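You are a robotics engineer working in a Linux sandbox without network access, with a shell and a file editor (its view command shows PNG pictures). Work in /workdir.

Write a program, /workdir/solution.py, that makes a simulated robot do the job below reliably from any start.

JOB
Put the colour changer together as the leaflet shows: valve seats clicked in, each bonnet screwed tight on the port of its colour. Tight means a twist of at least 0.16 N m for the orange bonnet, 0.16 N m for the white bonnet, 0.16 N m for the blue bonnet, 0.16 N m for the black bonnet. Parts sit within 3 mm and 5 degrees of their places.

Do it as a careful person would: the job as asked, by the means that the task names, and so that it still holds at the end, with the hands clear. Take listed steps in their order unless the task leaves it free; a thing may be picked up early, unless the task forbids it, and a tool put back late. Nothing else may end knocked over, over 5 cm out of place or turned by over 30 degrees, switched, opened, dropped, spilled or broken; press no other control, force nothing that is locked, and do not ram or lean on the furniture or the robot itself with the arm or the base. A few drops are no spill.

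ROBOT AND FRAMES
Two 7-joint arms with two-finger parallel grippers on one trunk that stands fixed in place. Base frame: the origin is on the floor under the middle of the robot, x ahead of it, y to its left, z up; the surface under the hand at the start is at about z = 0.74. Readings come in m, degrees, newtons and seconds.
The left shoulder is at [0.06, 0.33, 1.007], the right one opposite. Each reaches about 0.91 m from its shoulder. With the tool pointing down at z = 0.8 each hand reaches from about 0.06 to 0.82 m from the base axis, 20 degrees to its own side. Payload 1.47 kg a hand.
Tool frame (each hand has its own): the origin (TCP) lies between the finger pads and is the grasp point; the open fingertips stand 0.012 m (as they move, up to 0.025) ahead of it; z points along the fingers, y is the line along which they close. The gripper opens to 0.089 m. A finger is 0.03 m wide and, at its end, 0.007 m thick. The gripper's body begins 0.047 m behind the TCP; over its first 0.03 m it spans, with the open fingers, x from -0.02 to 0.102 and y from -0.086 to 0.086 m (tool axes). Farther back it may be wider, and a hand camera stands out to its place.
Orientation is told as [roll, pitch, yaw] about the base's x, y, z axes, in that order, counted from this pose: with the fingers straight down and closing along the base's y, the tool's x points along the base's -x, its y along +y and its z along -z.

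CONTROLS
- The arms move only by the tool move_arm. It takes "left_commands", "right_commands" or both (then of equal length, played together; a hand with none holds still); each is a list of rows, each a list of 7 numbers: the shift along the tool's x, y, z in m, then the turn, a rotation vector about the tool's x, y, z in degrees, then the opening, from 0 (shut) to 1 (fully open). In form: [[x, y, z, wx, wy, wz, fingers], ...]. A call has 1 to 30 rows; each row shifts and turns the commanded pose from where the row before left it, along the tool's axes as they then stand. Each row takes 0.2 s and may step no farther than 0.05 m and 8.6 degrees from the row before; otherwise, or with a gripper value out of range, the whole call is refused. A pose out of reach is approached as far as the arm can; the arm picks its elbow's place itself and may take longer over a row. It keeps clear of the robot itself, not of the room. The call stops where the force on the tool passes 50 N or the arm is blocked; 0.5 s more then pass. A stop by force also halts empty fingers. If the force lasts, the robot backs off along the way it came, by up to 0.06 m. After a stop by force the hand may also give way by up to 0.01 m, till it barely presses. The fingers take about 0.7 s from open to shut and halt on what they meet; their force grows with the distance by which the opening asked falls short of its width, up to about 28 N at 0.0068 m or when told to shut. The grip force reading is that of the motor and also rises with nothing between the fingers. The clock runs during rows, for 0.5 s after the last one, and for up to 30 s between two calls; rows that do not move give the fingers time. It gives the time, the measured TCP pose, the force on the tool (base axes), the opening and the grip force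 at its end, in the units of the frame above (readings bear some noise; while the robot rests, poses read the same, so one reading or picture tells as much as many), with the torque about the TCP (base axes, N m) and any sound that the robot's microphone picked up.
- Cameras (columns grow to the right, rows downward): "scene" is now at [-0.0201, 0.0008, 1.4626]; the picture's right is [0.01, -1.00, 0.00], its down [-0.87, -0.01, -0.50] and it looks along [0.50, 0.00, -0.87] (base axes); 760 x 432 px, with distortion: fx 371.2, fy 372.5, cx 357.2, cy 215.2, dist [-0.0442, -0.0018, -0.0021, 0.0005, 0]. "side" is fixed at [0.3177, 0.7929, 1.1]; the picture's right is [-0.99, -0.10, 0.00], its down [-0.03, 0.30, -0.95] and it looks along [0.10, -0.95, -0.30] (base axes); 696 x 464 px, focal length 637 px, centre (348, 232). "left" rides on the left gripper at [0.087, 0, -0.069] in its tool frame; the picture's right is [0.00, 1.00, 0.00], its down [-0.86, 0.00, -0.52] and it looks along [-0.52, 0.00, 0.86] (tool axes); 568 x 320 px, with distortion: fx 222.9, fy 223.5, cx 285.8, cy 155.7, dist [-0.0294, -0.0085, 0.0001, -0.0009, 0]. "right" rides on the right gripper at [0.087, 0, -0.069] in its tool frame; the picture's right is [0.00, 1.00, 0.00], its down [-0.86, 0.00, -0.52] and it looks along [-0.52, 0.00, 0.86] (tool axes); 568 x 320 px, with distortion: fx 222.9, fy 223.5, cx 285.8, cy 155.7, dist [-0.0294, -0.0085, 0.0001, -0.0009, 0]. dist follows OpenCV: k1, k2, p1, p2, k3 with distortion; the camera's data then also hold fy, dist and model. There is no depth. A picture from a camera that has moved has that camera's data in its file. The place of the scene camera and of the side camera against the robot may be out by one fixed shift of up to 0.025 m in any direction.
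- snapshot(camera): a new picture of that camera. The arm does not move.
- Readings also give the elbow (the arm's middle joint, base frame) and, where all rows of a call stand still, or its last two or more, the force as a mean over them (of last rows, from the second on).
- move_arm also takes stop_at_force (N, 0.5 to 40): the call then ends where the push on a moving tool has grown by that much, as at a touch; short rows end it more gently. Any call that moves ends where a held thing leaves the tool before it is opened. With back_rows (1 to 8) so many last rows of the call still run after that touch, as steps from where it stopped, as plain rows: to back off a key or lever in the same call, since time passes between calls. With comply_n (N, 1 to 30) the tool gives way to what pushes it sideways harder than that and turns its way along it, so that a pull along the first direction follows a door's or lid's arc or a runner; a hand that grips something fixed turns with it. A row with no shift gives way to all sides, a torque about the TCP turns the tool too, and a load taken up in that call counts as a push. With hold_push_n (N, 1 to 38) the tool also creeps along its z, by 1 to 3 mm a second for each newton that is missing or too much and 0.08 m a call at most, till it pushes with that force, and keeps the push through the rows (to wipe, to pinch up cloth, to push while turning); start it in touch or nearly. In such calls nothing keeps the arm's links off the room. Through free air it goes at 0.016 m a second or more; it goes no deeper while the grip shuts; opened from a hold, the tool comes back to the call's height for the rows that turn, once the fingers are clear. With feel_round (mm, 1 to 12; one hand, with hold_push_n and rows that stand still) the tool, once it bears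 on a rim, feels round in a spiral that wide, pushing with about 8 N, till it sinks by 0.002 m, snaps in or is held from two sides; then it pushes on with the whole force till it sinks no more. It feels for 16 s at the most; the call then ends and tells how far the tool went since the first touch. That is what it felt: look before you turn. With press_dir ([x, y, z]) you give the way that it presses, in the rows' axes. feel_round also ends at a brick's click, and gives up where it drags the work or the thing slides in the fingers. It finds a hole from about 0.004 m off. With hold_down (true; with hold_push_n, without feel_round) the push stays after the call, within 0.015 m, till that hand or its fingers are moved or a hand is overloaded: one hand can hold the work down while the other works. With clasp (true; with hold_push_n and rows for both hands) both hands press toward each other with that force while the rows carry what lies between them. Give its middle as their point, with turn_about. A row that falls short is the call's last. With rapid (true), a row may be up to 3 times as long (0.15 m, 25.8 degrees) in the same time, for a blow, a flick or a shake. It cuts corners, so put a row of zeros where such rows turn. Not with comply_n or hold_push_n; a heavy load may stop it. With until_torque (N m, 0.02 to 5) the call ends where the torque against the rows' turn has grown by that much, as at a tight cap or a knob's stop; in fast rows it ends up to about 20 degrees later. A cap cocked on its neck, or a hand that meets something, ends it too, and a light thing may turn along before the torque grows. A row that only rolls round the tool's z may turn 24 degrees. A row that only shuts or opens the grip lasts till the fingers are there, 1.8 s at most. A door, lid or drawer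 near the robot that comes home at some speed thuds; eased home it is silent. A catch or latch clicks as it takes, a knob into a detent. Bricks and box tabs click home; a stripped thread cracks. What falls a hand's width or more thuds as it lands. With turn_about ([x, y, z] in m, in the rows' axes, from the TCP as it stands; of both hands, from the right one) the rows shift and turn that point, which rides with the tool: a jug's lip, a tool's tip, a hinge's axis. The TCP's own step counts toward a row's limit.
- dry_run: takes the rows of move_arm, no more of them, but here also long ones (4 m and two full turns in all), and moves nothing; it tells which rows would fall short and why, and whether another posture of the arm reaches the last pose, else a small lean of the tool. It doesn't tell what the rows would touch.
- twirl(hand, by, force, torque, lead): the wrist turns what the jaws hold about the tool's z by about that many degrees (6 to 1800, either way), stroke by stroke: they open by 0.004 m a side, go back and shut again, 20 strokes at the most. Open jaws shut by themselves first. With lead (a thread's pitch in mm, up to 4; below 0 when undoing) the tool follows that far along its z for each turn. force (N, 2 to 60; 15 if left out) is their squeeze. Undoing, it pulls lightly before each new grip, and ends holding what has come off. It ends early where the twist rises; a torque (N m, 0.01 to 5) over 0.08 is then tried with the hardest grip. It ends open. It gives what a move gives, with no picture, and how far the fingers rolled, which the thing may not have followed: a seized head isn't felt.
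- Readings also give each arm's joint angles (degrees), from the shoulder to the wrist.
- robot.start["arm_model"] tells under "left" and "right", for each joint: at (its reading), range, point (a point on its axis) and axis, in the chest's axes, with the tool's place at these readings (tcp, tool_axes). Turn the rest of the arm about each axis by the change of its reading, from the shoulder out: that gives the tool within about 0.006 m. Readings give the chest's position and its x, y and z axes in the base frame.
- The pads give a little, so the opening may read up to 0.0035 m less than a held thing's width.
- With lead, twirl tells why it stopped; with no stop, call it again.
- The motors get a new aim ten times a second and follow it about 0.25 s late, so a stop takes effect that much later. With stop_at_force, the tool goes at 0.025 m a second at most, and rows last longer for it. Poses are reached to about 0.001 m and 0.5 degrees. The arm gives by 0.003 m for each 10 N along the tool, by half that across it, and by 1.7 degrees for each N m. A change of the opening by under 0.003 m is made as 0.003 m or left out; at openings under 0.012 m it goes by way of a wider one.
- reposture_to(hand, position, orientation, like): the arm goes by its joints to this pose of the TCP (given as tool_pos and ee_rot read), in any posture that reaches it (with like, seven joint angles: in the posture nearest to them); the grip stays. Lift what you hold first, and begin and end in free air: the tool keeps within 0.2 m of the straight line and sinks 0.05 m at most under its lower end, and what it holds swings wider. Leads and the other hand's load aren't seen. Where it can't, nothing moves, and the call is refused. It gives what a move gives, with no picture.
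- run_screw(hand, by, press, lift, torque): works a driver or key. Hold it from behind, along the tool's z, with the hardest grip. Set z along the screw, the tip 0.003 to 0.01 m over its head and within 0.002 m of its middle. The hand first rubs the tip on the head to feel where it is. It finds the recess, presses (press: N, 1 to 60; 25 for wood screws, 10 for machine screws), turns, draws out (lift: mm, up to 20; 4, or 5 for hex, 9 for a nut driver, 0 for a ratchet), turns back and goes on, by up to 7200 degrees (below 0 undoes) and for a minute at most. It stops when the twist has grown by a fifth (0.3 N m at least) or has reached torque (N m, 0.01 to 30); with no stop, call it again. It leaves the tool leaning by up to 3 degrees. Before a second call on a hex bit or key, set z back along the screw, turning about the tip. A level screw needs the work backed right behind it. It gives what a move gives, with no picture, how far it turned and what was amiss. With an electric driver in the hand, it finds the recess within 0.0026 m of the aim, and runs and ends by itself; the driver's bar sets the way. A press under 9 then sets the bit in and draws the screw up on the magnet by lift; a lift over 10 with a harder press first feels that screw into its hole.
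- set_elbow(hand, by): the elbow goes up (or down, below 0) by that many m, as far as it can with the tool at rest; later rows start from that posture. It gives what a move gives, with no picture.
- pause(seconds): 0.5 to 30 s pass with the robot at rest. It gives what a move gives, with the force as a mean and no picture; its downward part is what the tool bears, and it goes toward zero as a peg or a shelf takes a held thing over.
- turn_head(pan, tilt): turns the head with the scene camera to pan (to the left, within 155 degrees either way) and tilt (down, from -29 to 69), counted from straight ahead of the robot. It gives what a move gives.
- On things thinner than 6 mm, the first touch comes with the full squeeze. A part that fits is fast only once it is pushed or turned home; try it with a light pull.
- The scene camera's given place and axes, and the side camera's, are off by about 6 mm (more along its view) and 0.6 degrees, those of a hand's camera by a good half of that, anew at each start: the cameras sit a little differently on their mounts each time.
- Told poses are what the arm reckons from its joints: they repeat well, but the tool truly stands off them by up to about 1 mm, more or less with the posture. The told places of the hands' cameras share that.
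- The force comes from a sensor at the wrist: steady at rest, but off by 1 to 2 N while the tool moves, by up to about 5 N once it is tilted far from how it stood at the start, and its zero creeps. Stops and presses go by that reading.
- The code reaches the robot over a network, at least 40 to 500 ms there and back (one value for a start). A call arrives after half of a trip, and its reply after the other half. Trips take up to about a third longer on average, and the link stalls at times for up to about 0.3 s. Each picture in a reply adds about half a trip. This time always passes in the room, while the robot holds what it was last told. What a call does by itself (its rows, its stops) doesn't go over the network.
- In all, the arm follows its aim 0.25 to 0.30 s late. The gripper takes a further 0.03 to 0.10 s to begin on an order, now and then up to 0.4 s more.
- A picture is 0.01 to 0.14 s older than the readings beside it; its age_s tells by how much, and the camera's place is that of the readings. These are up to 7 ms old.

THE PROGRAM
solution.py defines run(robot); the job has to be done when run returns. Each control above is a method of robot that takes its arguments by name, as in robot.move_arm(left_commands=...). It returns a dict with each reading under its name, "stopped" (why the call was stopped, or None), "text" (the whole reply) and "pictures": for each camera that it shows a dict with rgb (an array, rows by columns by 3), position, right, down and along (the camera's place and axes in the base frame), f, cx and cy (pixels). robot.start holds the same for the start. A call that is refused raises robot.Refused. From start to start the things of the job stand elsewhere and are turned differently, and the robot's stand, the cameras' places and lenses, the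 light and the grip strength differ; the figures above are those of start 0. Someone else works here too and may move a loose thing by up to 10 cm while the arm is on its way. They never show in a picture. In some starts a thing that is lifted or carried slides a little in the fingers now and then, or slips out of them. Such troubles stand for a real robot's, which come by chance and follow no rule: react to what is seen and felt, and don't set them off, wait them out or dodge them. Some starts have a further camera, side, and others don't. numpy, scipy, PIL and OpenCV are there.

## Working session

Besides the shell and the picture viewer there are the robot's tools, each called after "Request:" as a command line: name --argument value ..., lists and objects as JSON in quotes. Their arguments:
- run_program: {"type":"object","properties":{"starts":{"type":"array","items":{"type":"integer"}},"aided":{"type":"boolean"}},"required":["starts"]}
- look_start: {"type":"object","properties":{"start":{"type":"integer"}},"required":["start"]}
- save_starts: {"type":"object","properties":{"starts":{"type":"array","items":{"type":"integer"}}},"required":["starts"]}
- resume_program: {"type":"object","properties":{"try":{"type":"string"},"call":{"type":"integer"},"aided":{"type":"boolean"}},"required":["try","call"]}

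Start 0 reads:
time_s: 0.0
left_tool_pos: [0.437, 0.152, 1.0395]
left_ee_rot: [0.0, 0.0, -0.1]
left_ft_force: [0.0, 0.0, 0.0]
left_wrist_torque: [0.0, 0.0, 0.0]
left_gripper_width: 0.0889
left_finger_force: 0.1
left_joint angles: [40.1, -12.4, -13.4, 117.7, -3.0, 74.4, -152.2]
left_elbow: [0.0579, 0.3482, 1.3039]
right_tool_pos: [0.3575, -0.1593, 1.1084]
right_ee_rot: [0.0, -0.1, 0.1]
right_ft_force: [0.0, 0.0, 0.0]
right_wrist_torque: [0.0, 0.0, 0.0]
right_gripper_width: 0.0889
right_finger_force: 0.0
right_joint angles: [60.5, -28.4, -22.4, 118.1, -10.4, 88.4, -139.2]
right_elbow: [0.03, -0.4239, 1.288]
chest position: [0.0, 0.0, 1.0069]
chest axes: [[1.0, 0.0, 0.0], [0.0, 1.0, 0.0], [0.0, 0.0, 1.0]]
head pan, tilt: [0.6, 60.1]
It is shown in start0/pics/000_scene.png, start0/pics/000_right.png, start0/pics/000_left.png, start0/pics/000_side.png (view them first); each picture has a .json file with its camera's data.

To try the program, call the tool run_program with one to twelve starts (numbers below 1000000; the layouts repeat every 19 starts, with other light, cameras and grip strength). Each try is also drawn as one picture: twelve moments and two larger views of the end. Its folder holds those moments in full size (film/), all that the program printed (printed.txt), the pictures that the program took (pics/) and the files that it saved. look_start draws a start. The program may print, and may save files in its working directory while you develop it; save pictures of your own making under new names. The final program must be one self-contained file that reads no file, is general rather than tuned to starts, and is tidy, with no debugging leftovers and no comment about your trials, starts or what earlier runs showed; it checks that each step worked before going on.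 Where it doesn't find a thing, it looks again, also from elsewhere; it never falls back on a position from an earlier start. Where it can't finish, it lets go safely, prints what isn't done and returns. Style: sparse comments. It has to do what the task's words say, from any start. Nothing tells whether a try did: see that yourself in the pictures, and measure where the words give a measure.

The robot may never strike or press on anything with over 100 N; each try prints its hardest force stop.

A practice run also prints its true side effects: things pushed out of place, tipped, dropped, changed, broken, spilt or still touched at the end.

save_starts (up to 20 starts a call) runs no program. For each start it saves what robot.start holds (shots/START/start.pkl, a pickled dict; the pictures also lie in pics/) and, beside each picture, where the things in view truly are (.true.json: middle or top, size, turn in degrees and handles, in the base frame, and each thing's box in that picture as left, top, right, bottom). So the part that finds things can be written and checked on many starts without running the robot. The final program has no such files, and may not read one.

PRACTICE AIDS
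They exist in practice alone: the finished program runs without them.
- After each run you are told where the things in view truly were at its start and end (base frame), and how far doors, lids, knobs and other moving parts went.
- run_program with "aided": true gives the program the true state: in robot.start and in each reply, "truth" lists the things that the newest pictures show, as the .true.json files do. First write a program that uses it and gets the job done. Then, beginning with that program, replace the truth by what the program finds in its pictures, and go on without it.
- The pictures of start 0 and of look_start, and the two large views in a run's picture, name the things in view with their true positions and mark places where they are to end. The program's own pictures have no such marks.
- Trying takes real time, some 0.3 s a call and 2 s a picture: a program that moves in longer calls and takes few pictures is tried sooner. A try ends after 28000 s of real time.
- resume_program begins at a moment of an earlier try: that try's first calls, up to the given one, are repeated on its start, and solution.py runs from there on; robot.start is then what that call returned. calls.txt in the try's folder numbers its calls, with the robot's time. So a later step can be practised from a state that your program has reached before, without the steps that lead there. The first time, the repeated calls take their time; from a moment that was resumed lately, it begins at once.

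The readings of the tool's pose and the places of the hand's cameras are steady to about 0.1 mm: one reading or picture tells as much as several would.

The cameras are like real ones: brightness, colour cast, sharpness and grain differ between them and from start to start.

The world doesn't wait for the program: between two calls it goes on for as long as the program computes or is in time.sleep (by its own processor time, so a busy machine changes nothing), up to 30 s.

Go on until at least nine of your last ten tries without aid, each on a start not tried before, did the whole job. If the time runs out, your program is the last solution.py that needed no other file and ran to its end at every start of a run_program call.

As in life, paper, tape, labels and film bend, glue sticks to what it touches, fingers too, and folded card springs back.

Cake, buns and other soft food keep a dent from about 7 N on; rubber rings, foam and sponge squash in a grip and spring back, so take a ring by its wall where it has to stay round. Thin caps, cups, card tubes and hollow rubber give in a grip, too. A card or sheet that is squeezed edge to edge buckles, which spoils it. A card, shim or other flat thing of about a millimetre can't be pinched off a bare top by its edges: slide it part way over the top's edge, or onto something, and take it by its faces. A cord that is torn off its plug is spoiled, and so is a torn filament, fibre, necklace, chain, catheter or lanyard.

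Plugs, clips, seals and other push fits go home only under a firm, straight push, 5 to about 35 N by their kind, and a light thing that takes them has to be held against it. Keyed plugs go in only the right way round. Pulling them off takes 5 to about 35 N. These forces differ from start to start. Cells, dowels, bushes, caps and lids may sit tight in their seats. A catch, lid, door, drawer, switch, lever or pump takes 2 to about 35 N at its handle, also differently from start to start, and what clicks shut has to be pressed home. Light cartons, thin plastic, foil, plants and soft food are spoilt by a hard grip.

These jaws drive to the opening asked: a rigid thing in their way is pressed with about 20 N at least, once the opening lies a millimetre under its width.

```bash
cd /workdir; ls -laR . | head -60; nproc; free -g; python3 -c "import cv2, scipy, numpy; print(cv2.__version__, scipy.__version__, numpy.__version__)"
```

```text
.:
total 16
drwxr-xr-x  4 agent agent 4096 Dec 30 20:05 .
drwxr-xr-x 22 root  root  4096 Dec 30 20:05 ..
drwxr-xr-x  2 agent agent 4096 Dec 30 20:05 pics
drwxr-xr-x  3 agent agent 4096 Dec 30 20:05 start0

./pics:
total 8
drwxr-xr-x 2 agent agent 4096 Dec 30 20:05 .
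drwxr-xr-x 4 agent agent 4096 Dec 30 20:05 ..

./start0:
total 12
drwxr-xr-x 3 agent agent 4096 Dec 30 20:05 .
drwxr-xr-x 4 agent agent 4096 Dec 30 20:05 ..
drwxr-xr-x 2 agent agent 4096 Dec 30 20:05 pics

./start0/pics:
total 1552
drwxr-xr-x 2 agent agent   4096 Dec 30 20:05 .
drwxr-xr-x 3 agent agent   4096 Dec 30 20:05 ..
-rw-r--r-- 1 agent agent    275 Jan  1  1970 000_left.json
-rw-r--r-- 1 agent agent 295325 Jan  1  1970 000_left.png
-rw-r--r-- 1 agent agent    278 Jan  1  1970 000_right.json
-rw-r--r-- 1 agent agent 254073 Jan  1  1970 000_right.png
-rw-r--r-- 1 agent agent    275 Jan  1  1970 000_scene.json
-rw-r--r-- 1 agent agent 516640 Jan  1  1970 000_scene.png
-rw-r--r-- 1 agent agent    193 Jan  1  1970 000_side.json
-rw-r--r-- 1 agent agent 487411 Jan  1  1970 000_side.png
2
               total        used        free      shared  buff/cache   available
Mem:               3           0           3           0           0           3
Swap:              0           0           0
4.12.0 1.16.1 2.3.5
```

View /workdir/start0/pics/000_scene.png

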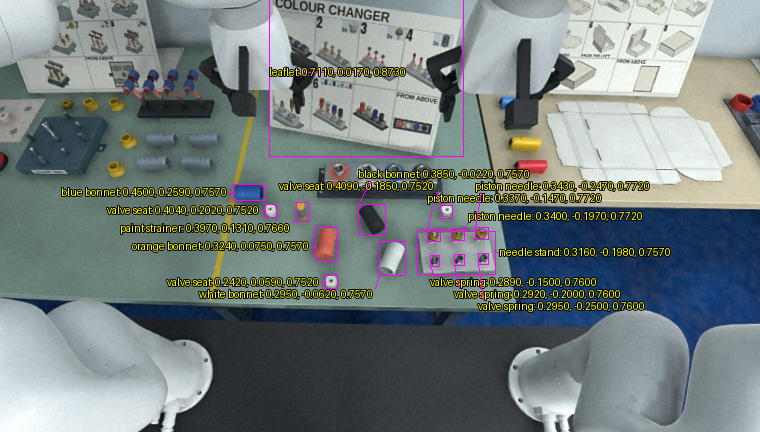

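View /workdir/start0/pics/000_right.png

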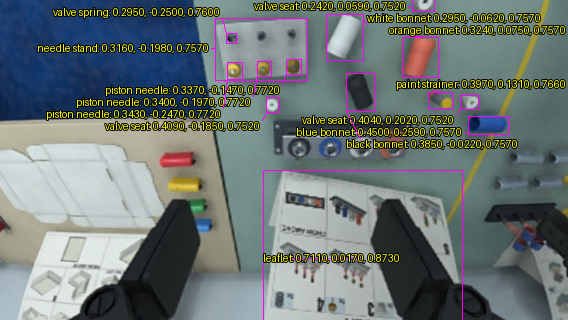

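View /workdir/start0/pics/000_left.png

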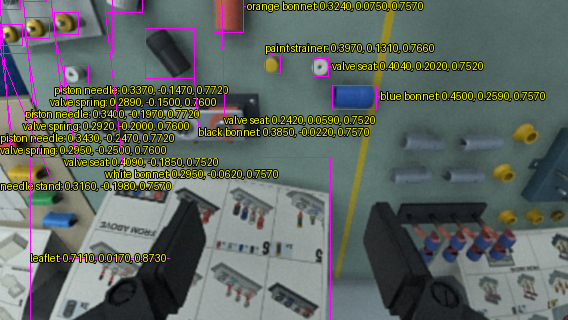

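View /workdir/start0/pics/000_side.png

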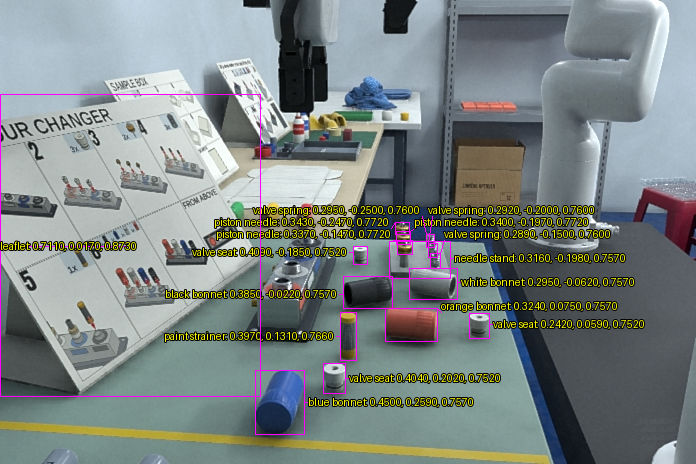

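Request:
save_starts --starts '[0,1,2,3,4,5,6,7,8,9,10,11,12,13,14,15,16,17,18]'

```text
shots/0: start.pkl, pics/000_scene.true.json, pics/000_right.true.json, pics/000_left.true.json, pics/000_side.true.json
shots/1: start.pkl, pics/000_scene.true.json, pics/000_right.true.json, pics/000_left.true.json, pics/000_side.true.json
shots/2: start.pkl, pics/000_scene.true.json, pics/000_right.true.json, pics/000_left.true.json, pics/000_side.true.json
shots/3: start.pkl, pics/000_scene.true.json, pics/000_right.true.json, pics/000_left.true.json, pics/000_side.true.json
shots/4: start.pkl, pics/000_scene.true.json, pics/000_right.true.json, pics/000_left.true.json, pics/000_side.true.json
shots/5: start.pkl, pics/000_scene.true.json, pics/000_right.true.json, pics/000_left.true.json, pics/000_side.true.json
shots/6: start.pkl, pics/000_scene.true.json, pics/000_right.true.json, pics/000_left.true.json, pics/000_side.true.json
shots/7: start.pkl, pics/000_scene.true.json, pics/000_right.true.json, pics/000_left.true.json, pics/000_side.true.json
shots/8: start.pkl, pics/000_scene.true.json, pics/000_right.true.json, pics/000_left.true.json, pics/000_side.true.json
shots/9: start.pkl, pics/000_scene.true.json, pics/000_right.true.json, pics/000_left.true.json, pics/000_side.true.json
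shots/10: start.pkl, pics/000_scene.true.json, pics/000_right.true.json, pics/000_left.true.json, pics/000_side.true.json
shots/11: start.pkl, pics/000_scene.true.json, pics/000_right.true.json, pics/000_left.true.json, pics/000_side.true.json
shots/12: start.pkl, pics/000_scene.true.json, pics/000_right.true.json, pics/000_left.true.json, pics/000_side.true.json
shots/13: start.pkl, pics/000_scene.true.json, pics/000_right.true.json, pics/000_left.true.json, pics/000_side.true.json
shots/14: start.pkl, pics/000_scene.true.json, pics/000_right.true.json, pics/000_left.true.json, pics/000_side.true.json
shots/15: start.pkl, pics/000_scene.true.json, pics/000_right.true.json, pics/000_left.true.json, pics/000_side.true.json
shots/16: start.pkl, pics/000_scene.true.json, pics/000_right.true.json, pics/000_left.true.json, pics/000_side.true.json
shots/17: start.pkl, pics/000_scene.true.json, pics/000_right.true.json, pics/000_left.true.json, pics/000_side.true.json
shots/18: start.pkl, pics/000_scene.true.json, pics/000_right.true.json, pics/000_left.true.json, pics/000_side.true.json
```

```bash
cd /workdir; cat start0/pics/*.json; ls -R shots | head -40
```

```text
{"position": [0.3505, 0.1524, 1.109], "right": [0.0021, 1.0, -0.0008], "down": [0.8561, -0.0013, 0.5169], "along": [0.5169, -0.0018, -0.8561], "f": 222.9, "cx": 285.8, "cy": 155.7, "fy": 223.5, "dist": [-0.0294, -0.0085, 0.0001, -0.0009, 0], "model": "radial", "age_s": 0.03}{"position": [0.2705, -0.1595, 1.1775], "right": [-0.0003, 1.0, -0.0003], "down": [0.8552, 0.0004, 0.5183], "along": [0.5183, -0.0001, -0.8552], "f": 222.9, "cx": 285.8, "cy": 155.7, "fy": 223.5, "dist": [-0.0294, -0.0085, 0.0001, -0.0009, 0], "model": "radial", "age_s": 0.031}{"position": [-0.0201, 0.0008, 1.4626], "right": [0.0097, -1.0,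 0.0], "down": [-0.867, -0.0084, -0.4982], "along": [0.4982, 0.0048, -0.8671], "f": 371.2, "cx": 357.2, "cy": 215.2, "fy": 372.5, "dist": [-0.0442, -0.0018, -0.0021, 0.0005, 0], "model": "radial", "age_s": 0.027}{"position": [0.3177, 0.7929, 1.1], "right": [-0.995, -0.1001, 0.0], "down": [-0.0299, 0.297, -0.9544], "along": [0.0956, -0.9496, -0.2985], "f": 637.4, "cx": 348.0, "cy": 232.0, "age_s": 0.03}shots:
0
1
10
11
12
13
14
15
16
17
18
2
3
4
5
6
7
8
9

shots/0:
pics
start.pkl

shots/0/pics:
000_left.json
000_left.png
000_left.true.json
000_right.json
000_right.png
000_right.true.json
000_scene.json
000_scene.png
000_scene.true.json
000_side.json
000_side.png
000_side.true.json

shots/1:
```

```bash
cd /workdir; cat shots/0/pics/000_scene.true.json; echo; python3 -c "
import pickle
s=pickle.load(open('shots/0/start.pkl','rb'))
for k,v in s.items():
    if k=='pictures':
        for c,p in v.items(): print(c,{a:(b.shape if hasattr(b,'shape') and a=='rgb' else b) for a,b in p.items()})
    else: print(k,repr(v))
"
```

```text
{"time_s": 0.0, "things": [{"name": "piston needle", "centre": [0.337, -0.147, 0.772], "size": [0.023, 0.023, 0.04], "yaw": 93.0, "tilt": 0, "foot_top_z": [0.752, 0.792], "box": [427, 229, 440, 241]}, {"name": "valve spring", "centre": [0.289, -0.15, 0.76], "size": [0.015, 0.015, 0.02], "yaw": 93.0, "tilt": 0, "foot_top_z": [0.75, 0.77], "box": [430, 255, 439, 266]}, {"name": "piston needle", "centre": [0.34, -0.197, 0.772], "size": [0.023, 0.023, 0.04], "yaw": 93.0, "tilt": 0, "foot_top_z": [0.752, 0.792], "box": [451, 228, 464, 240]}, {"name": "valve spring", "centre": [0.292, -0.2, 0.76], "size": [0.015, 0.015, 0.02], "yaw": 93.0, "tilt": 0, "foot_top_z": [0.75, 0.77], "box": [454, 254, 464, 265]}, {"name": "piston needle", "centre": [0.343, -0.247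, 0.772], "size": [0.023, 0.023, 0.04], "yaw": 93.0, "tilt": 0, "foot_top_z": [0.752, 0.792], "box": [475, 227, 488, 239]}, {"name": "valve spring", "centre": [0.295, -0.25, 0.76], "size": [0.015, 0.015, 0.02], "yaw": 93.0, "tilt": 0, "foot_top_z": [0.75, 0.77], "box": [478, 253, 488, 264]}, {"name": "paint strainer", "centre": [0.397, 0.131, 0.766], "size": [0.018, 0.018, 0.052], "yaw": -70.0, "tilt": 0, "foot_top_z": [0.74, 0.792], "box": [296, 202, 308, 221]}, {"name": "valve seat", "centre": [0.404, 0.202, 0.752], "size": [0.023, 0.023, 0.024], "yaw": -167.0, "tilt": 0, "foot_top_z": [0.74, 0.764], "box": [265, 204, 276, 217]}, {"name": "valve seat", "centre": [0.242, 0.059, 0.752], "size": [0.023, 0.023, 0.024], "yaw": 172.0, "tilt": 0, "foot_top_z": [0.74, 0.764], "box": [325, 275, 337, 288]}, {"name": "valve seat", "centre": [0.409, -0.185, 0.752], "size": [0.023, 0.023, 0.024], "yaw": 56.0, "tilt": 0, "foot_top_z": [0.74, 0.764], "box": [440, 205, 452, 218]}, {"name": "orange bonnet", "centre": [0.324, 0.075, 0.757], "size": [0.035, 0.035, 0.059], "yaw": -6.0, "tilt": 90, "foot_top_z": [0.74, 0.775], "box": [315, 227, 337, 260]}, {"name": "white bonnet", "centre": [0.295, -0.062, 0.757], "size": [0.035, 0.035, 0.059], "yaw": 157.0, "tilt": 90, "foot_top_z": [0.74, 0.775], "box": [379, 241, 405, 275]}, {"name": "blue bonnet", "centre": [0.45, 0.259, 0.757], "size": [0.035, 0.035, 0.059], "yaw": -91.0, "tilt": 90, "foot_top_z": [0.74, 0.775], "box": [233, 184, 264, 200]}, {"name": "black bonnet", "centre": [0.385, -0.022, 0.757], "size": [0.035, 0.035, 0.059], "yaw": 29.0, "tilt": 90, "foot_top_z": [0.74, 0.775], "box": [358, 204, 385, 235]}, {"name": "needle stand", "centre": [0.316, -0.198, 0.757], "size": [0.15, 0.09, 0.034], "yaw": -87.0, "tilt": 0, "foot_top_z":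 [0.74, 0.774], "box": [417, 231, 495, 274]}, {"name": "leaflet", "centre": [0.711, 0.017, 0.873], "size": [0.42, 0.193, 0.265], "yaw": -103.0, "tilt": 0, "foot_top_z": [0.74, 1.005], "box": [269, -6, 463, 156]}]}
stopped None
text 'time_s: 0.0\nleft_tool_pos: [0.437, 0.152, 1.0395]\nleft_ee_rot: [0.0, 0.0, -0.1]\nleft_ft_force: [0.0, 0.0, 0.0]\nleft_wrist_torque: [0.0, 0.0, 0.0]\nleft_gripper_width: 0.0889\nleft_finger_force: 0.1\nleft_joint angles: [40.1, -12.4, -13.4, 117.7, -3.0, 74.4, -152.2]\nleft_elbow: [0.0579, 0.3482, 1.3039]\nright_tool_pos: [0.3575, -0.1593, 1.1084]\nright_ee_rot: [0.0, -0.1, 0.1]\nright_ft_force: [0.0, 0.0, 0.0]\nright_wrist_torque: [0.0, 0.0, 0.0]\nright_gripper_width: 0.0889\nright_finger_force: 0.0\nright_joint angles: [60.5, -28.4, -22.4, 118.1, -10.4, 88.4, -139.2]\nright_elbow: [0.03, -0.4239, 1.288]\nchest position: [0.0, 0.0, 1.0069]\nchest axes: [[1.0, 0.0, 0.0], [0.0, 1.0, 0.0], [0.0, 0.0, 1.0]]\nhead pan, tilt: [0.6, 60.1]'
time_s 0.0
left_tool_pos [0.437, 0.152, 1.0395]
left_ee_rot [0.0, 0.0, -0.1]
left_ft_force [0.0, 0.0, 0.0]
left_wrist_torque [0.0, 0.0, 0.0]
left_gripper_width 0.0889
left_finger_force 0.1
left_joint angles [40.1, -12.4, -13.4, 117.7, -3.0, 74.4, -152.2]
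left_elbow [0.0579, 0.3482, 1.3039]
right_tool_pos [0.3575, -0.1593, 1.1084]
right_ee_rot [0.0, -0.1, 0.1]
right_ft_force [0.0, 0.0, 0.0]
right_wrist_torque [0.0, 0.0, 0.0]
right_gripper_width 0.0889
right_finger_force 0.0
right_joint angles [60.5, -28.4, -22.4, 118.1, -10.4, 88.4, -139.2]
right_elbow [0.03, -0.4239, 1.288]
chest position [0.0, 0.0, 1.0069]
chest axes [[1.0, 0.0, 0.0], [0.0, 1.0, 0.0], [0.0, 0.0, 1.0]]
head pan, tilt [0.6, 60.1]
scene {'position': array([-2.0100e-02,  8.0000e-04,  1.4626e+00]), 'right': array([ 0.0097, -1.    ,  0.    ]), 'down': array([-0.867 , -0.0084, -0.4982]), 'along': array([ 0.4982,  0.0048, -0.8671]), 'f': 371.2, 'cx': 357.2, 'cy': 215.2, 'fy': 372.5, 'dist': array([-0.0442, -0.0018, -0.0021,  0.0005,  0.    ]), 'model': 'radial', 'age_s': 0.027, 'rgb': (432, 760, 3)}
right {'position': array([ 0.2705, -0.1595,  1.1775]), 'right': array([-3.e-04,  1.e+00, -3.e-04]), 'down': array([8.552e-01, 4.000e-04, 5.183e-01]), 'along': array([ 5.183e-01, -1.000e-04, -8.552e-01]), 'f': 222.9, 'cx': 285.8, 'cy': 155.7, 'fy': 223.5, 'dist': array([-0.0294, -0.0085,  0.0001, -0.0009,  0.    ]), 'model': 'radial', 'age_s': 0.031, 'rgb': (320, 568, 3)}
left {'position': array([0.3505, 0.1524, 1.109 ]), 'right': array([ 2.1e-03,  1.0e+00, -8.0e-04]), 'down': array([ 0.8561, -0.0013,  0.5169]), 'along': array([ 0.5169, -0.0018, -0.8561]), 'f': 222.9, 'cx': 285.8, 'cy': 155.7, 'fy': 223.5, 'dist': array([-0.0294, -0.0085,  0.0001, -0.0009,  0.    ]), 'model': 'radial', 'age_s': 0.03, 'rgb': (320, 568, 3)}
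side {'position': array([0.3177, 0.7929, 1.1   ]), 'right': array([-0.995 , -0.1001,  0.    ]), 'down': array([-0.0299,  0.297 , -0.9544]), 'along': array([ 0.0956, -0.9496, -0.2985]), 'f': 637.4, 'cx': 348.0, 'cy': 232.0, 'age_s': 0.03, 'rgb': (464, 696, 3)}
arm_model {'left': {'at': [40.14, -12.39, -13.38, 117.73, -2.97, 74.37, -152.22], 'range': [[-175.0, 175.0], [-116.0, 118.0], [-175.0, 175.0], [-3.0, 181.0], [-175.0, 175.0], [-95.0, 178.0], [-175.0, 175.0]], 'point': [[0.06, 0.33, 0.0], [0.06, 0.33, 0.0], [0.0119, 0.3705, 0.2862], [0.0579, 0.3477, 0.2971], [0.3698, 0.1874, 0.2793], [0.3698, 0.1874, 0.2793], [0.437, 0.1519, 0.1823]], 'axis': [[0.0, 0.0, -1.0], [0.6446, 0.7645, 0.0], [0.1641, -0.1384, -0.9767], [0.4543, 0.8895, -0.0497], [-0.8514, 0.4499, 0.2696], [0.4673, 0.8841, 0.0002], [0.0001, -0.0003, 1.0]], 'slides': [False, False, False, False, False, False, False], 'tcp': [0.437, 0.1519, 0.0325], 'tool_axes': [[-1.0, 0.0014, 0.0001], [0.0014, 1.0, 0.0003], [-0.0001, 0.0003, -1.0]]}, 'right': {'at': [60.46, -28.39, -22.37, 118.08, -10.44, 88.42, -139.22], 'range': [[-175.0, 175.0], [-116.0, 118.0], [-175.0, 175.0], [-3.0, 181.0], [-175.0, 175.0], [-95.0, 178.0], [-175.0, 175.0]], 'point': [[0.06, -0.33, 0.0], [0.06, -0.33, 0.0], [-0.0087, -0.4512, 0.2578], [0.0298, -0.4239, 0.2808], [0.2995, -0.2093, 0.3481], [0.2995, -0.2093, 0.3481], [0.3571, -0.1595, 0.2512]], 'axis': [[0.0, 0.0, 1.0], [-0.87, 0.493, 0.0], [-0.2344, -0.4137, 0.8797], [-0.6395, 0.7472, 0.1809], [0.7563, 0.6537, -0.0262], [-0.6539, 0.7566, -0.0002], [0.0013, 0.0008, -1.0]], 'slides': [False, False, False, False, False, False, False], 'tcp': [0.3573, -0.1594, 0.1014], 'tool_axes': [[-1.0, -0.0011, -0.0013], [-0.0011, 1.0, 0.0008], [0.0013, 0.0008, -1.0]]}}
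```

View /workdir/shots/0/pics/000_scene.png

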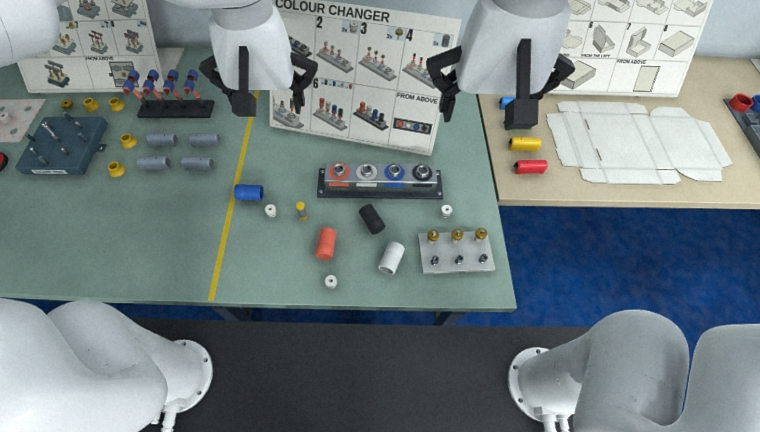

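```bash
cd /workdir; mkdir -p v; cat > mont.py <<'E'
import cv2,numpy as np,sys
def mont(ims,cols,name):
    h=max(i.shape[0] for i in ims);w=max(i.shape[1] for i in ims)
    rows=(len(ims)+cols-1)//cols
    M=np.zeros((rows*h,cols*w,3),np.uint8)
    for k,i in enumerate(ims):
        M[(k//cols)*h:(k//cols)*h+i.shape[0],(k%cols)*w:(k%cols)*w+i.shape[1]]=i
    cv2.imwrite(name,M)
E
python3 -c "
from mont import *
for b,(lo,hi) in enumerate([(1,10),(10,19)]):
    ims=[]
    for s in range(lo,hi):
        i=cv2.imread(f'shots/{s}/pics/000_scene.png')[0:340,130:640]
        i=cv2.resize(i,None,fx=1.3,fy=1.3,interpolation=cv2.INTER_CUBIC)
        cv2.putText(i,str(s),(5,30),0,1,(0,0,255),2); ims.append(i)
    mont(ims,3,f'v/m{b}.png')
"
```

```text
(no output)
```

View /workdir/v/m0.png

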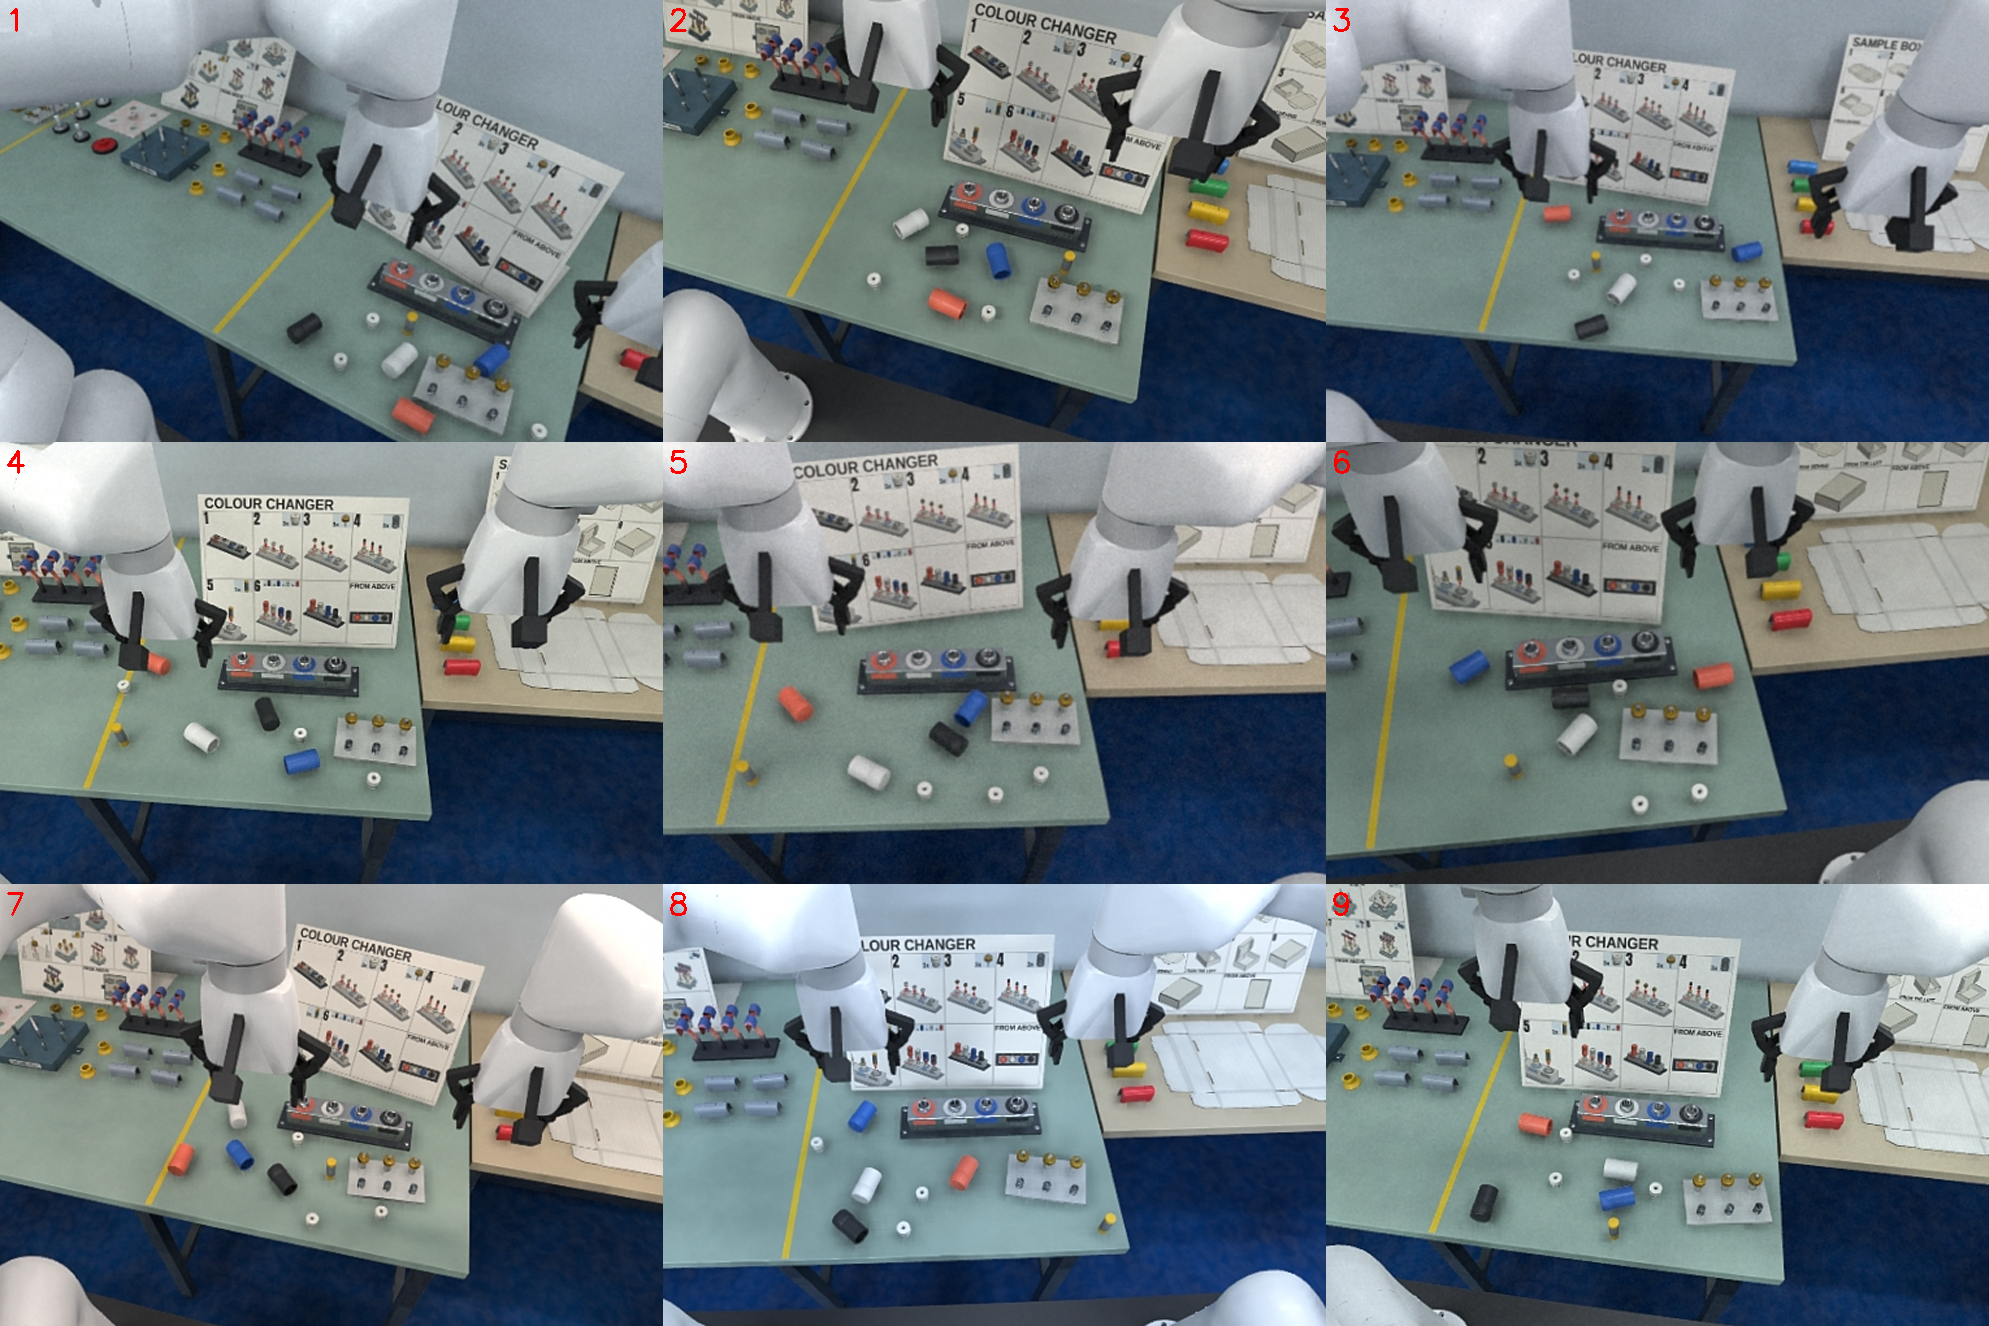

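View /workdir/v/m1.png

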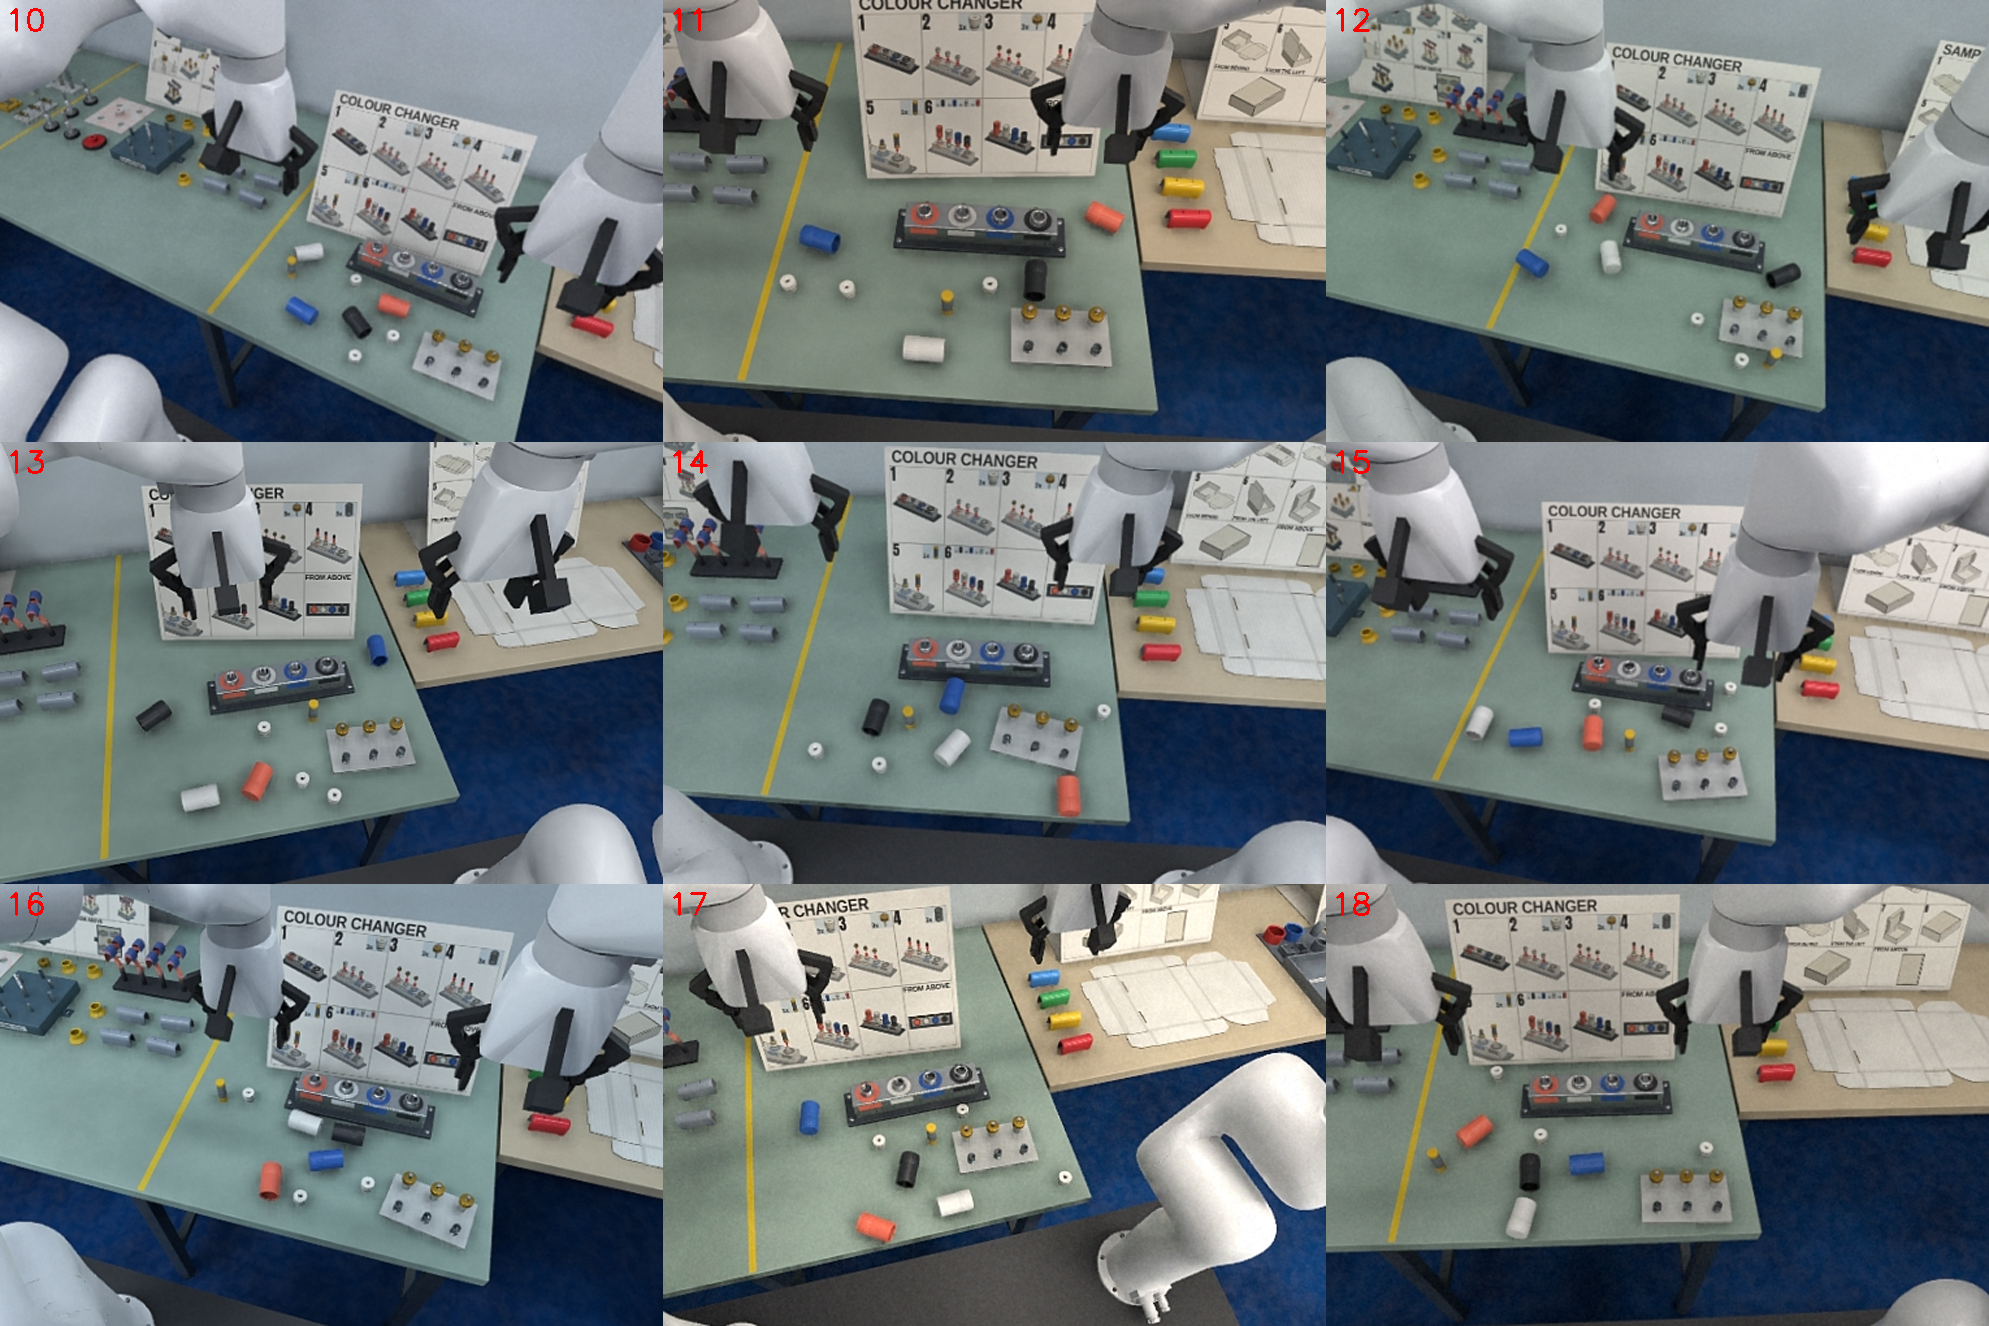

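```bash
cd /workdir; cat > tr.py <<'E'
import json,glob,pickle,numpy as np
def truth(s):
    out=[]
    for f in sorted(glob.glob(f'/workdir/shots/{s}/pics/*.true.json')):
        for t in json.load(open(f))['things']:
            if not any(o['name']==t['name'] and o['centre']==t['centre'] for o in out): out.append(t)
    return out
def start(s): return pickle.load(open(f'/workdir/shots/{s}/start.pkl','rb'))
E
python3 -c "
from tr import *
for s in range(19):
    st=start(s); T=truth(s)
    print('==',s,list(st['pictures']),st['left_tool_pos'],st['right_tool_pos'],st['head pan, tilt'],np.round(st['pictures']['scene']['position'],3),st['chest position'],st['pictures']['scene']['f'],st['pictures']['left']['f'],st['pictures']['left']['rgb'].shape,st['pictures']['scene']['rgb'].shape)
    print('   '+'; '.join(f\"{t['name'].split()[0 if 'bonnet' in t['name'] else -1]} {t['centre'][0]:.3f},{t['centre'][1]:.3f}\"+(f\",{t['centre'][2]:.3f} y{t['yaw']:.0f}\" if t['name'] in('leaflet','needle stand') else '')+(f\" t{t['tilt']}\" if t['tilt'] not in (0,90) else '') for t in T if t['name'] not in('piston needle','valve spring')))
"
```

```text
== 0 ['scene', 'right', 'left', 'side'] [0.437, 0.152, 1.0395] [0.3575, -0.1593, 1.1084] [0.6, 60.1] [-2.000e-02  1.000e-03  1.463e+00] [0.0, 0.0, 1.0069] 371.2 222.9 (320, 568, 3) (432, 760, 3)
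   strainer 0.397,0.131; seat 0.404,0.202; seat 0.242,0.059; seat 0.409,-0.185; orange 0.324,0.075; white 0.295,-0.062; blue 0.450,0.259; black 0.385,-0.022; stand 0.316,-0.198,0.757 y-87; leaflet 0.711,0.017,0.873 y-103
== 1 ['scene', 'right', 'left', 'side'] [0.4208, 0.1932, 1.0803] [0.4459, -0.1248, 1.0073] [31.8, 48.5] [-0.018  0.052  1.481] [-0.0001, -0.0, 1.0071] 364.6 222.9 (320, 568, 3) (432, 760, 3)
   strainer 0.541,0.141; seat 0.521,0.206; seat 0.411,0.215; seat 0.457,-0.115; orange 0.381,0.066; white 0.465,0.127; blue 0.549,-0.011; black 0.437,0.305; stand 0.468,0.009,0.757 y-86; sample 0.687,-0.250
== 2 ['scene', 'right', 'left', 'side'] [0.411, 0.2126, 1.069] [0.3788, -0.0986, 1.1045] [17.6, 59.8] [-0.024  0.025  1.463] [0.0, 0.0001, 1.0072] 359.6 222.9 (320, 568, 3) (432, 760, 3)
   strainer 0.449,-0.054; seat 0.317,0.054; seat 0.468,0.146; seat 0.319,0.262; orange 0.313,0.125; white 0.455,0.242; blue 0.423,0.064; black 0.404,0.164; stand 0.373,-0.090,0.757 y-90; leaflet 0.729,0.026,0.873 y-93
== 3 ['scene', 'right', 'left', 'side'] [0.4444, 0.1285, 1.0363] [0.3722, -0.275, 1.0752] [5.4, 54.2] [-0.012  0.008  1.472] [-0.0001, -0.0001, 1.007] 326.1 222.9 (320, 568, 3) (432, 760, 3)
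   strainer 0.523,0.093; seat 0.491,0.136; seat 0.488,-0.082; seat 0.547,-0.010; orange 0.665,0.203; white 0.467,0.034; blue 0.591,-0.229; black 0.374,0.084; stand 0.469,-0.204,0.757 y-88
== 4 ['scene', 'right', 'left', 'side'] [0.417, 0.2013, 1.0266] [0.4168, -0.2012, 1.0905] [4.4, 52.5] [-0.009  0.007  1.474] [-0.0001, -0.0001, 1.007] 365.8 222.9 (320, 568, 3) (432, 760, 3)
   strainer 0.453,0.359; seat 0.578,0.392; seat 0.486,0.026; seat 0.399,-0.108; orange 0.648,0.347; white 0.465,0.209; blue 0.427,0.020; black 0.529,0.094; stand 0.488,-0.115,0.757 y-94; sample 0.687,-0.300
== 5 ['scene', 'right', 'left', 'side'] [0.4327, 0.1646, 1.0389] [0.4191, -0.1961, 1.0221] [-1.2, 55.9] [-0.014 -0.002  1.469] [-0.0002, 0.0, 1.0071] 388.6 222.9 (320, 568, 3) (432, 760, 3)
   strainer 0.378,0.312; seat 0.333,-0.080; seat 0.345,0.030; seat 0.367,-0.155; orange 0.518,0.258; white 0.379,0.119; blue 0.500,-0.049; black 0.438,-0.009; stand 0.478,-0.159,0.757 y-94; sample 0.637,-0.350
== 6 ['scene', 'right', 'left', 'side'] [0.4279, 0.1762, 1.033] [0.4303, -0.1685, 1.0107] [-5.9, 61.1] [-0.022 -0.008  1.461] [-0.0, -0.0001, 1.0071] 392.3 222.9 (320, 568, 3) (432, 760, 3)
   strainer 0.297,0.137; seat 0.222,-0.043; seat 0.424,-0.034; seat 0.232,-0.131; orange 0.430,-0.189; white 0.346,0.041; blue 0.491,0.213; black 0.413,0.046; stand 0.333,-0.102,0.757 y-100; sample 0.537,-0.350
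== 7 ['scene', 'right', 'left', 'side'] [0.3606, 0.1531, 1.0935] [0.4347, -0.1586, 1.0269] [13.2, 53.3] [-0.012  0.021  1.473] [0.0002, 0.0001, 1.0071] 341.5 222.9 (320, 568, 3) (432, 760, 3)
   strainer 0.497,0.067; seat 0.382,0.080; seat 0.567,0.150; seat 0.426,-0.042; orange 0.458,0.370; white 0.604,0.296; blue 0.497,0.256; black 0.457,0.156; stand 0.510,-0.044,0.757 y-85; sample 0.687,-0.300
== 8 ['scene', 'right', 'left', 'side'] [0.4451, 0.1279, 1.011] [0.4547, -0.2072, 1.0102] [-1.6, 58.0] [-0.017 -0.002  1.466] [0.0001, -0.0, 1.007] 330.0 222.9 (320, 568, 3) (432, 760, 3)
   strainer 0.286,-0.267; seat 0.294,0.089; seat 0.363,0.057; seat 0.483,0.269; orange 0.404,-0.021; white 0.384,0.162; blue 0.547,0.183; black 0.302,0.185; stand 0.391,-0.178,0.757 y-101; sample 0.587,-0.400
== 9 ['scene', 'right', 'left', 'side'] [0.4214, 0.1914, 1.0823] [0.433, -0.1626, 1.0259] [7.9, 57.0] [-0.016  0.012  1.467] [-0.0, 0.0001, 1.0071] 353.0 222.9 (320, 568, 3) (432, 760, 3)
   strainer 0.291,0.081; seat 0.481,0.203; seat 0.381,0.018; seat 0.379,0.201; orange 0.497,0.268; white 0.414,0.086; blue 0.354,0.085; black 0.312,0.317; stand 0.381,-0.110,0.757 y-81; sample 0.587,-0.300
== 10 ['scene', 'right', 'left', 'side'] [0.4138, 0.3388, 1.0872] [0.3881, -0.0563, 1.1001] [28.4, 51.2] [-0.018  0.045  1.477] [-0.0001, 0.0001, 1.007] 332.6 222.9 (320, 568, 3) (432, 760, 3)
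   strainer 0.522,0.348; seat 0.468,0.097; seat 0.562,0.215; seat 0.393,0.144; orange 0.537,0.120; white 0.585,0.340; blue 0.438,0.279; black 0.465,0.171; stand 0.474,-0.031,0.757 y-88
== 11 ['scene', 'right', 'left', 'side'] [0.4164, 0.2717, 1.0213] [0.4467, -0.1209, 1.0033] [4.0, 59.7] [-0.02   0.006  1.463] [-0.0001, 0.0001, 1.0071] 389.0 222.9 (320, 568, 3) (432, 760, 3)
   strainer 0.338,0.054; seat 0.378,-0.010; seat 0.357,0.214; seat 0.361,0.311; orange 0.526,-0.203; white 0.264,0.083; blue 0.447,0.277; black 0.392,-0.082; stand 0.302,-0.120,0.757 y-89; cover 0.533,0.450
== 12 ['scene', 'right', 'left', 'side'] [0.423, 0.1878, 1.0685] [0.4049, -0.2241, 1.0551] [13.2, 56.4] [-0.017  0.02   1.468] [0.0001, 0.0, 1.0071] 340.1 222.9 (320, 568, 3) (432, 760, 3)
   strainer 0.355,-0.158; seat 0.404,-0.021; seat 0.545,0.286; seat 0.343,-0.108; orange 0.624,0.217; white 0.503,0.169; blue 0.451,0.315; black 0.542,-0.172; stand 0.423,-0.140,0.757 y-90; sample 0.637,-0.350
== 13 ['scene', 'right', 'left', 'side'] [0.4624, -0.0163, 1.0472] [0.351, -0.3016, 1.1031] [-10.5, 57.1] [-0.017 -0.016  1.467] [0.0002, 0.0, 1.0069] 339.2 222.9 (320, 568, 3) (432, 760, 3)
   strainer 0.455,-0.139; seat 0.439,-0.043; seat 0.324,-0.093; seat 0.283,-0.140; orange 0.334,-0.015; white 0.322,0.084; blue 0.586,-0.305; black 0.507,0.160; stand 0.370,-0.228,0.757 y-94; leaflet 0.770,-0.081,0.873 y-101
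== 14 ['scene', 'right', 'left', 'side'] [0.3974, 0.237, 1.0936] [0.4385, -0.1498, 1.0244] [3.6, 61.4] [-0.022  0.005  1.461] [0.0001, -0.0001, 1.0071] 352.7 222.9 (320, 568, 3) (432, 760, 3)
   strainer 0.352,0.119; seat 0.393,-0.226; seat 0.263,0.160; seat 0.282,0.273; orange 0.229,-0.156; white 0.303,0.040; blue 0.407,0.047; black 0.353,0.180; stand 0.336,-0.107,0.757 y-103; sample 0.537,-0.350
== 15 ['scene', 'right', 'left', 'side'] [0.3742, 0.2721, 1.107] [0.383, -0.0774, 1.0584] [10.6, 54.0] [-0.012  0.017  1.472] [-0.0001, -0.0002, 1.007] 342.5 222.9 (320, 568, 3) (432, 760, 3)
   strainer 0.433,0.063; seat 0.602,-0.116; seat 0.496,-0.103; seat 0.510,0.146; orange 0.443,0.136; white 0.426,0.356; blue 0.411,0.257; black 0.514,-0.019; stand 0.396,-0.076,0.757 y-76
== 16 ['scene', 'right', 'left', 'side'] [0.4686, 0.2269, 1.0034] [0.3772, -0.1062, 1.088] [15.1, 57.2] [-0.018  0.022  1.467] [0.0002, -0.0001, 1.0071] 357.9 222.9 (320, 568, 3) (432, 760, 3)
   strainer 0.539,0.328; seat 0.551,0.278; seat 0.356,0.119; seat 0.412,0.013; orange 0.373,0.178; white 0.513,0.151; blue 0.441,0.095; black 0.508,0.067; stand 0.396,-0.098,0.757 y-100; leaflet 0.755,0.068,0.873 y-86
== 17 ['scene', 'right', 'left', 'side'] [0.4445, 0.1277, 1.0408] [0.527, -0.3151, 1.0083] [-13.2, 63.3] [-0.027 -0.018  1.458] [0.0001, 0.0001, 1.0071] 327.3 222.9 (320, 568, 3) (432, 760, 3)
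   strainer 0.380,-0.050; seat 0.239,-0.266; seat 0.393,0.049; seat 0.424,-0.120; orange 0.227,0.080; white 0.239,-0.062; blue 0.478,0.175; black 0.322,0.007; sample 0.537,-0.400; sample 0.607,-0.400
== 18 ['scene', 'right', 'left', 'side'] [0.4086, 0.2177, 1.0724] [0.4362, -0.1554, 1.0379] [-2.0, 57.2] [-0.016 -0.003  1.467] [0.0001, -0.0, 1.0069] 374.4 222.9 (320, 568, 3) (432, 760, 3)
   strainer 0.442,0.289; seat 0.455,-0.184; seat 0.494,0.112; seat 0.651,0.206; orange 0.508,0.234; white 0.330,0.136; blue 0.432,0.029; black 0.418,0.127; stand 0.364,-0.138,0.757 y-92; sample 0.637,-0.350
```

Request:
look_start --start 4

```text
time_s: 0.0
left_tool_pos: [0.417, 0.2013, 1.0266]
left_ee_rot: [0.0, -0.1, 0.2]
left_ft_force: [0.0, 0.0, 0.0]
left_wrist_torque: [0.0, 0.0, 0.0]
left_gripper_width: 0.0889
left_finger_force: 0.1
left_joint angles: [38.2, -20.1, -15.9, 126.4, -5.6, 72.9, -154.9]
left_elbow: [0.027, 0.374, 1.3001]
right_tool_pos: [0.4168, -0.2012, 1.0905]
right_ee_rot: [0.0, -0.1, 0.0]
right_ft_force: [0.0, 0.0, 0.0]
right_wrist_torque: [0.0, 0.0, 0.0]
right_gripper_width: 0.0889
right_finger_force: 0.1
right_joint angles: [80.5, -30.7, -45.4, 114.9, -21.3, 87.8, -139.7]
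right_elbow: [0.0781, -0.452, 1.278]
chest position: [-0.0001, -0.0001, 1.007]
chest axes: [[1.0, 0.0004, 0.0], [-0.0004, 1.0, 0.0], [0.0, 0.0, 1.0]]
head pan, tilt: [4.4, 52.5]
pictures: runs/002_start4/pics/000_scene.png, runs/002_start4/pics/000_right.png, runs/002_start4/pics/000_left.png, runs/002_start4/pics/000_side.png
```

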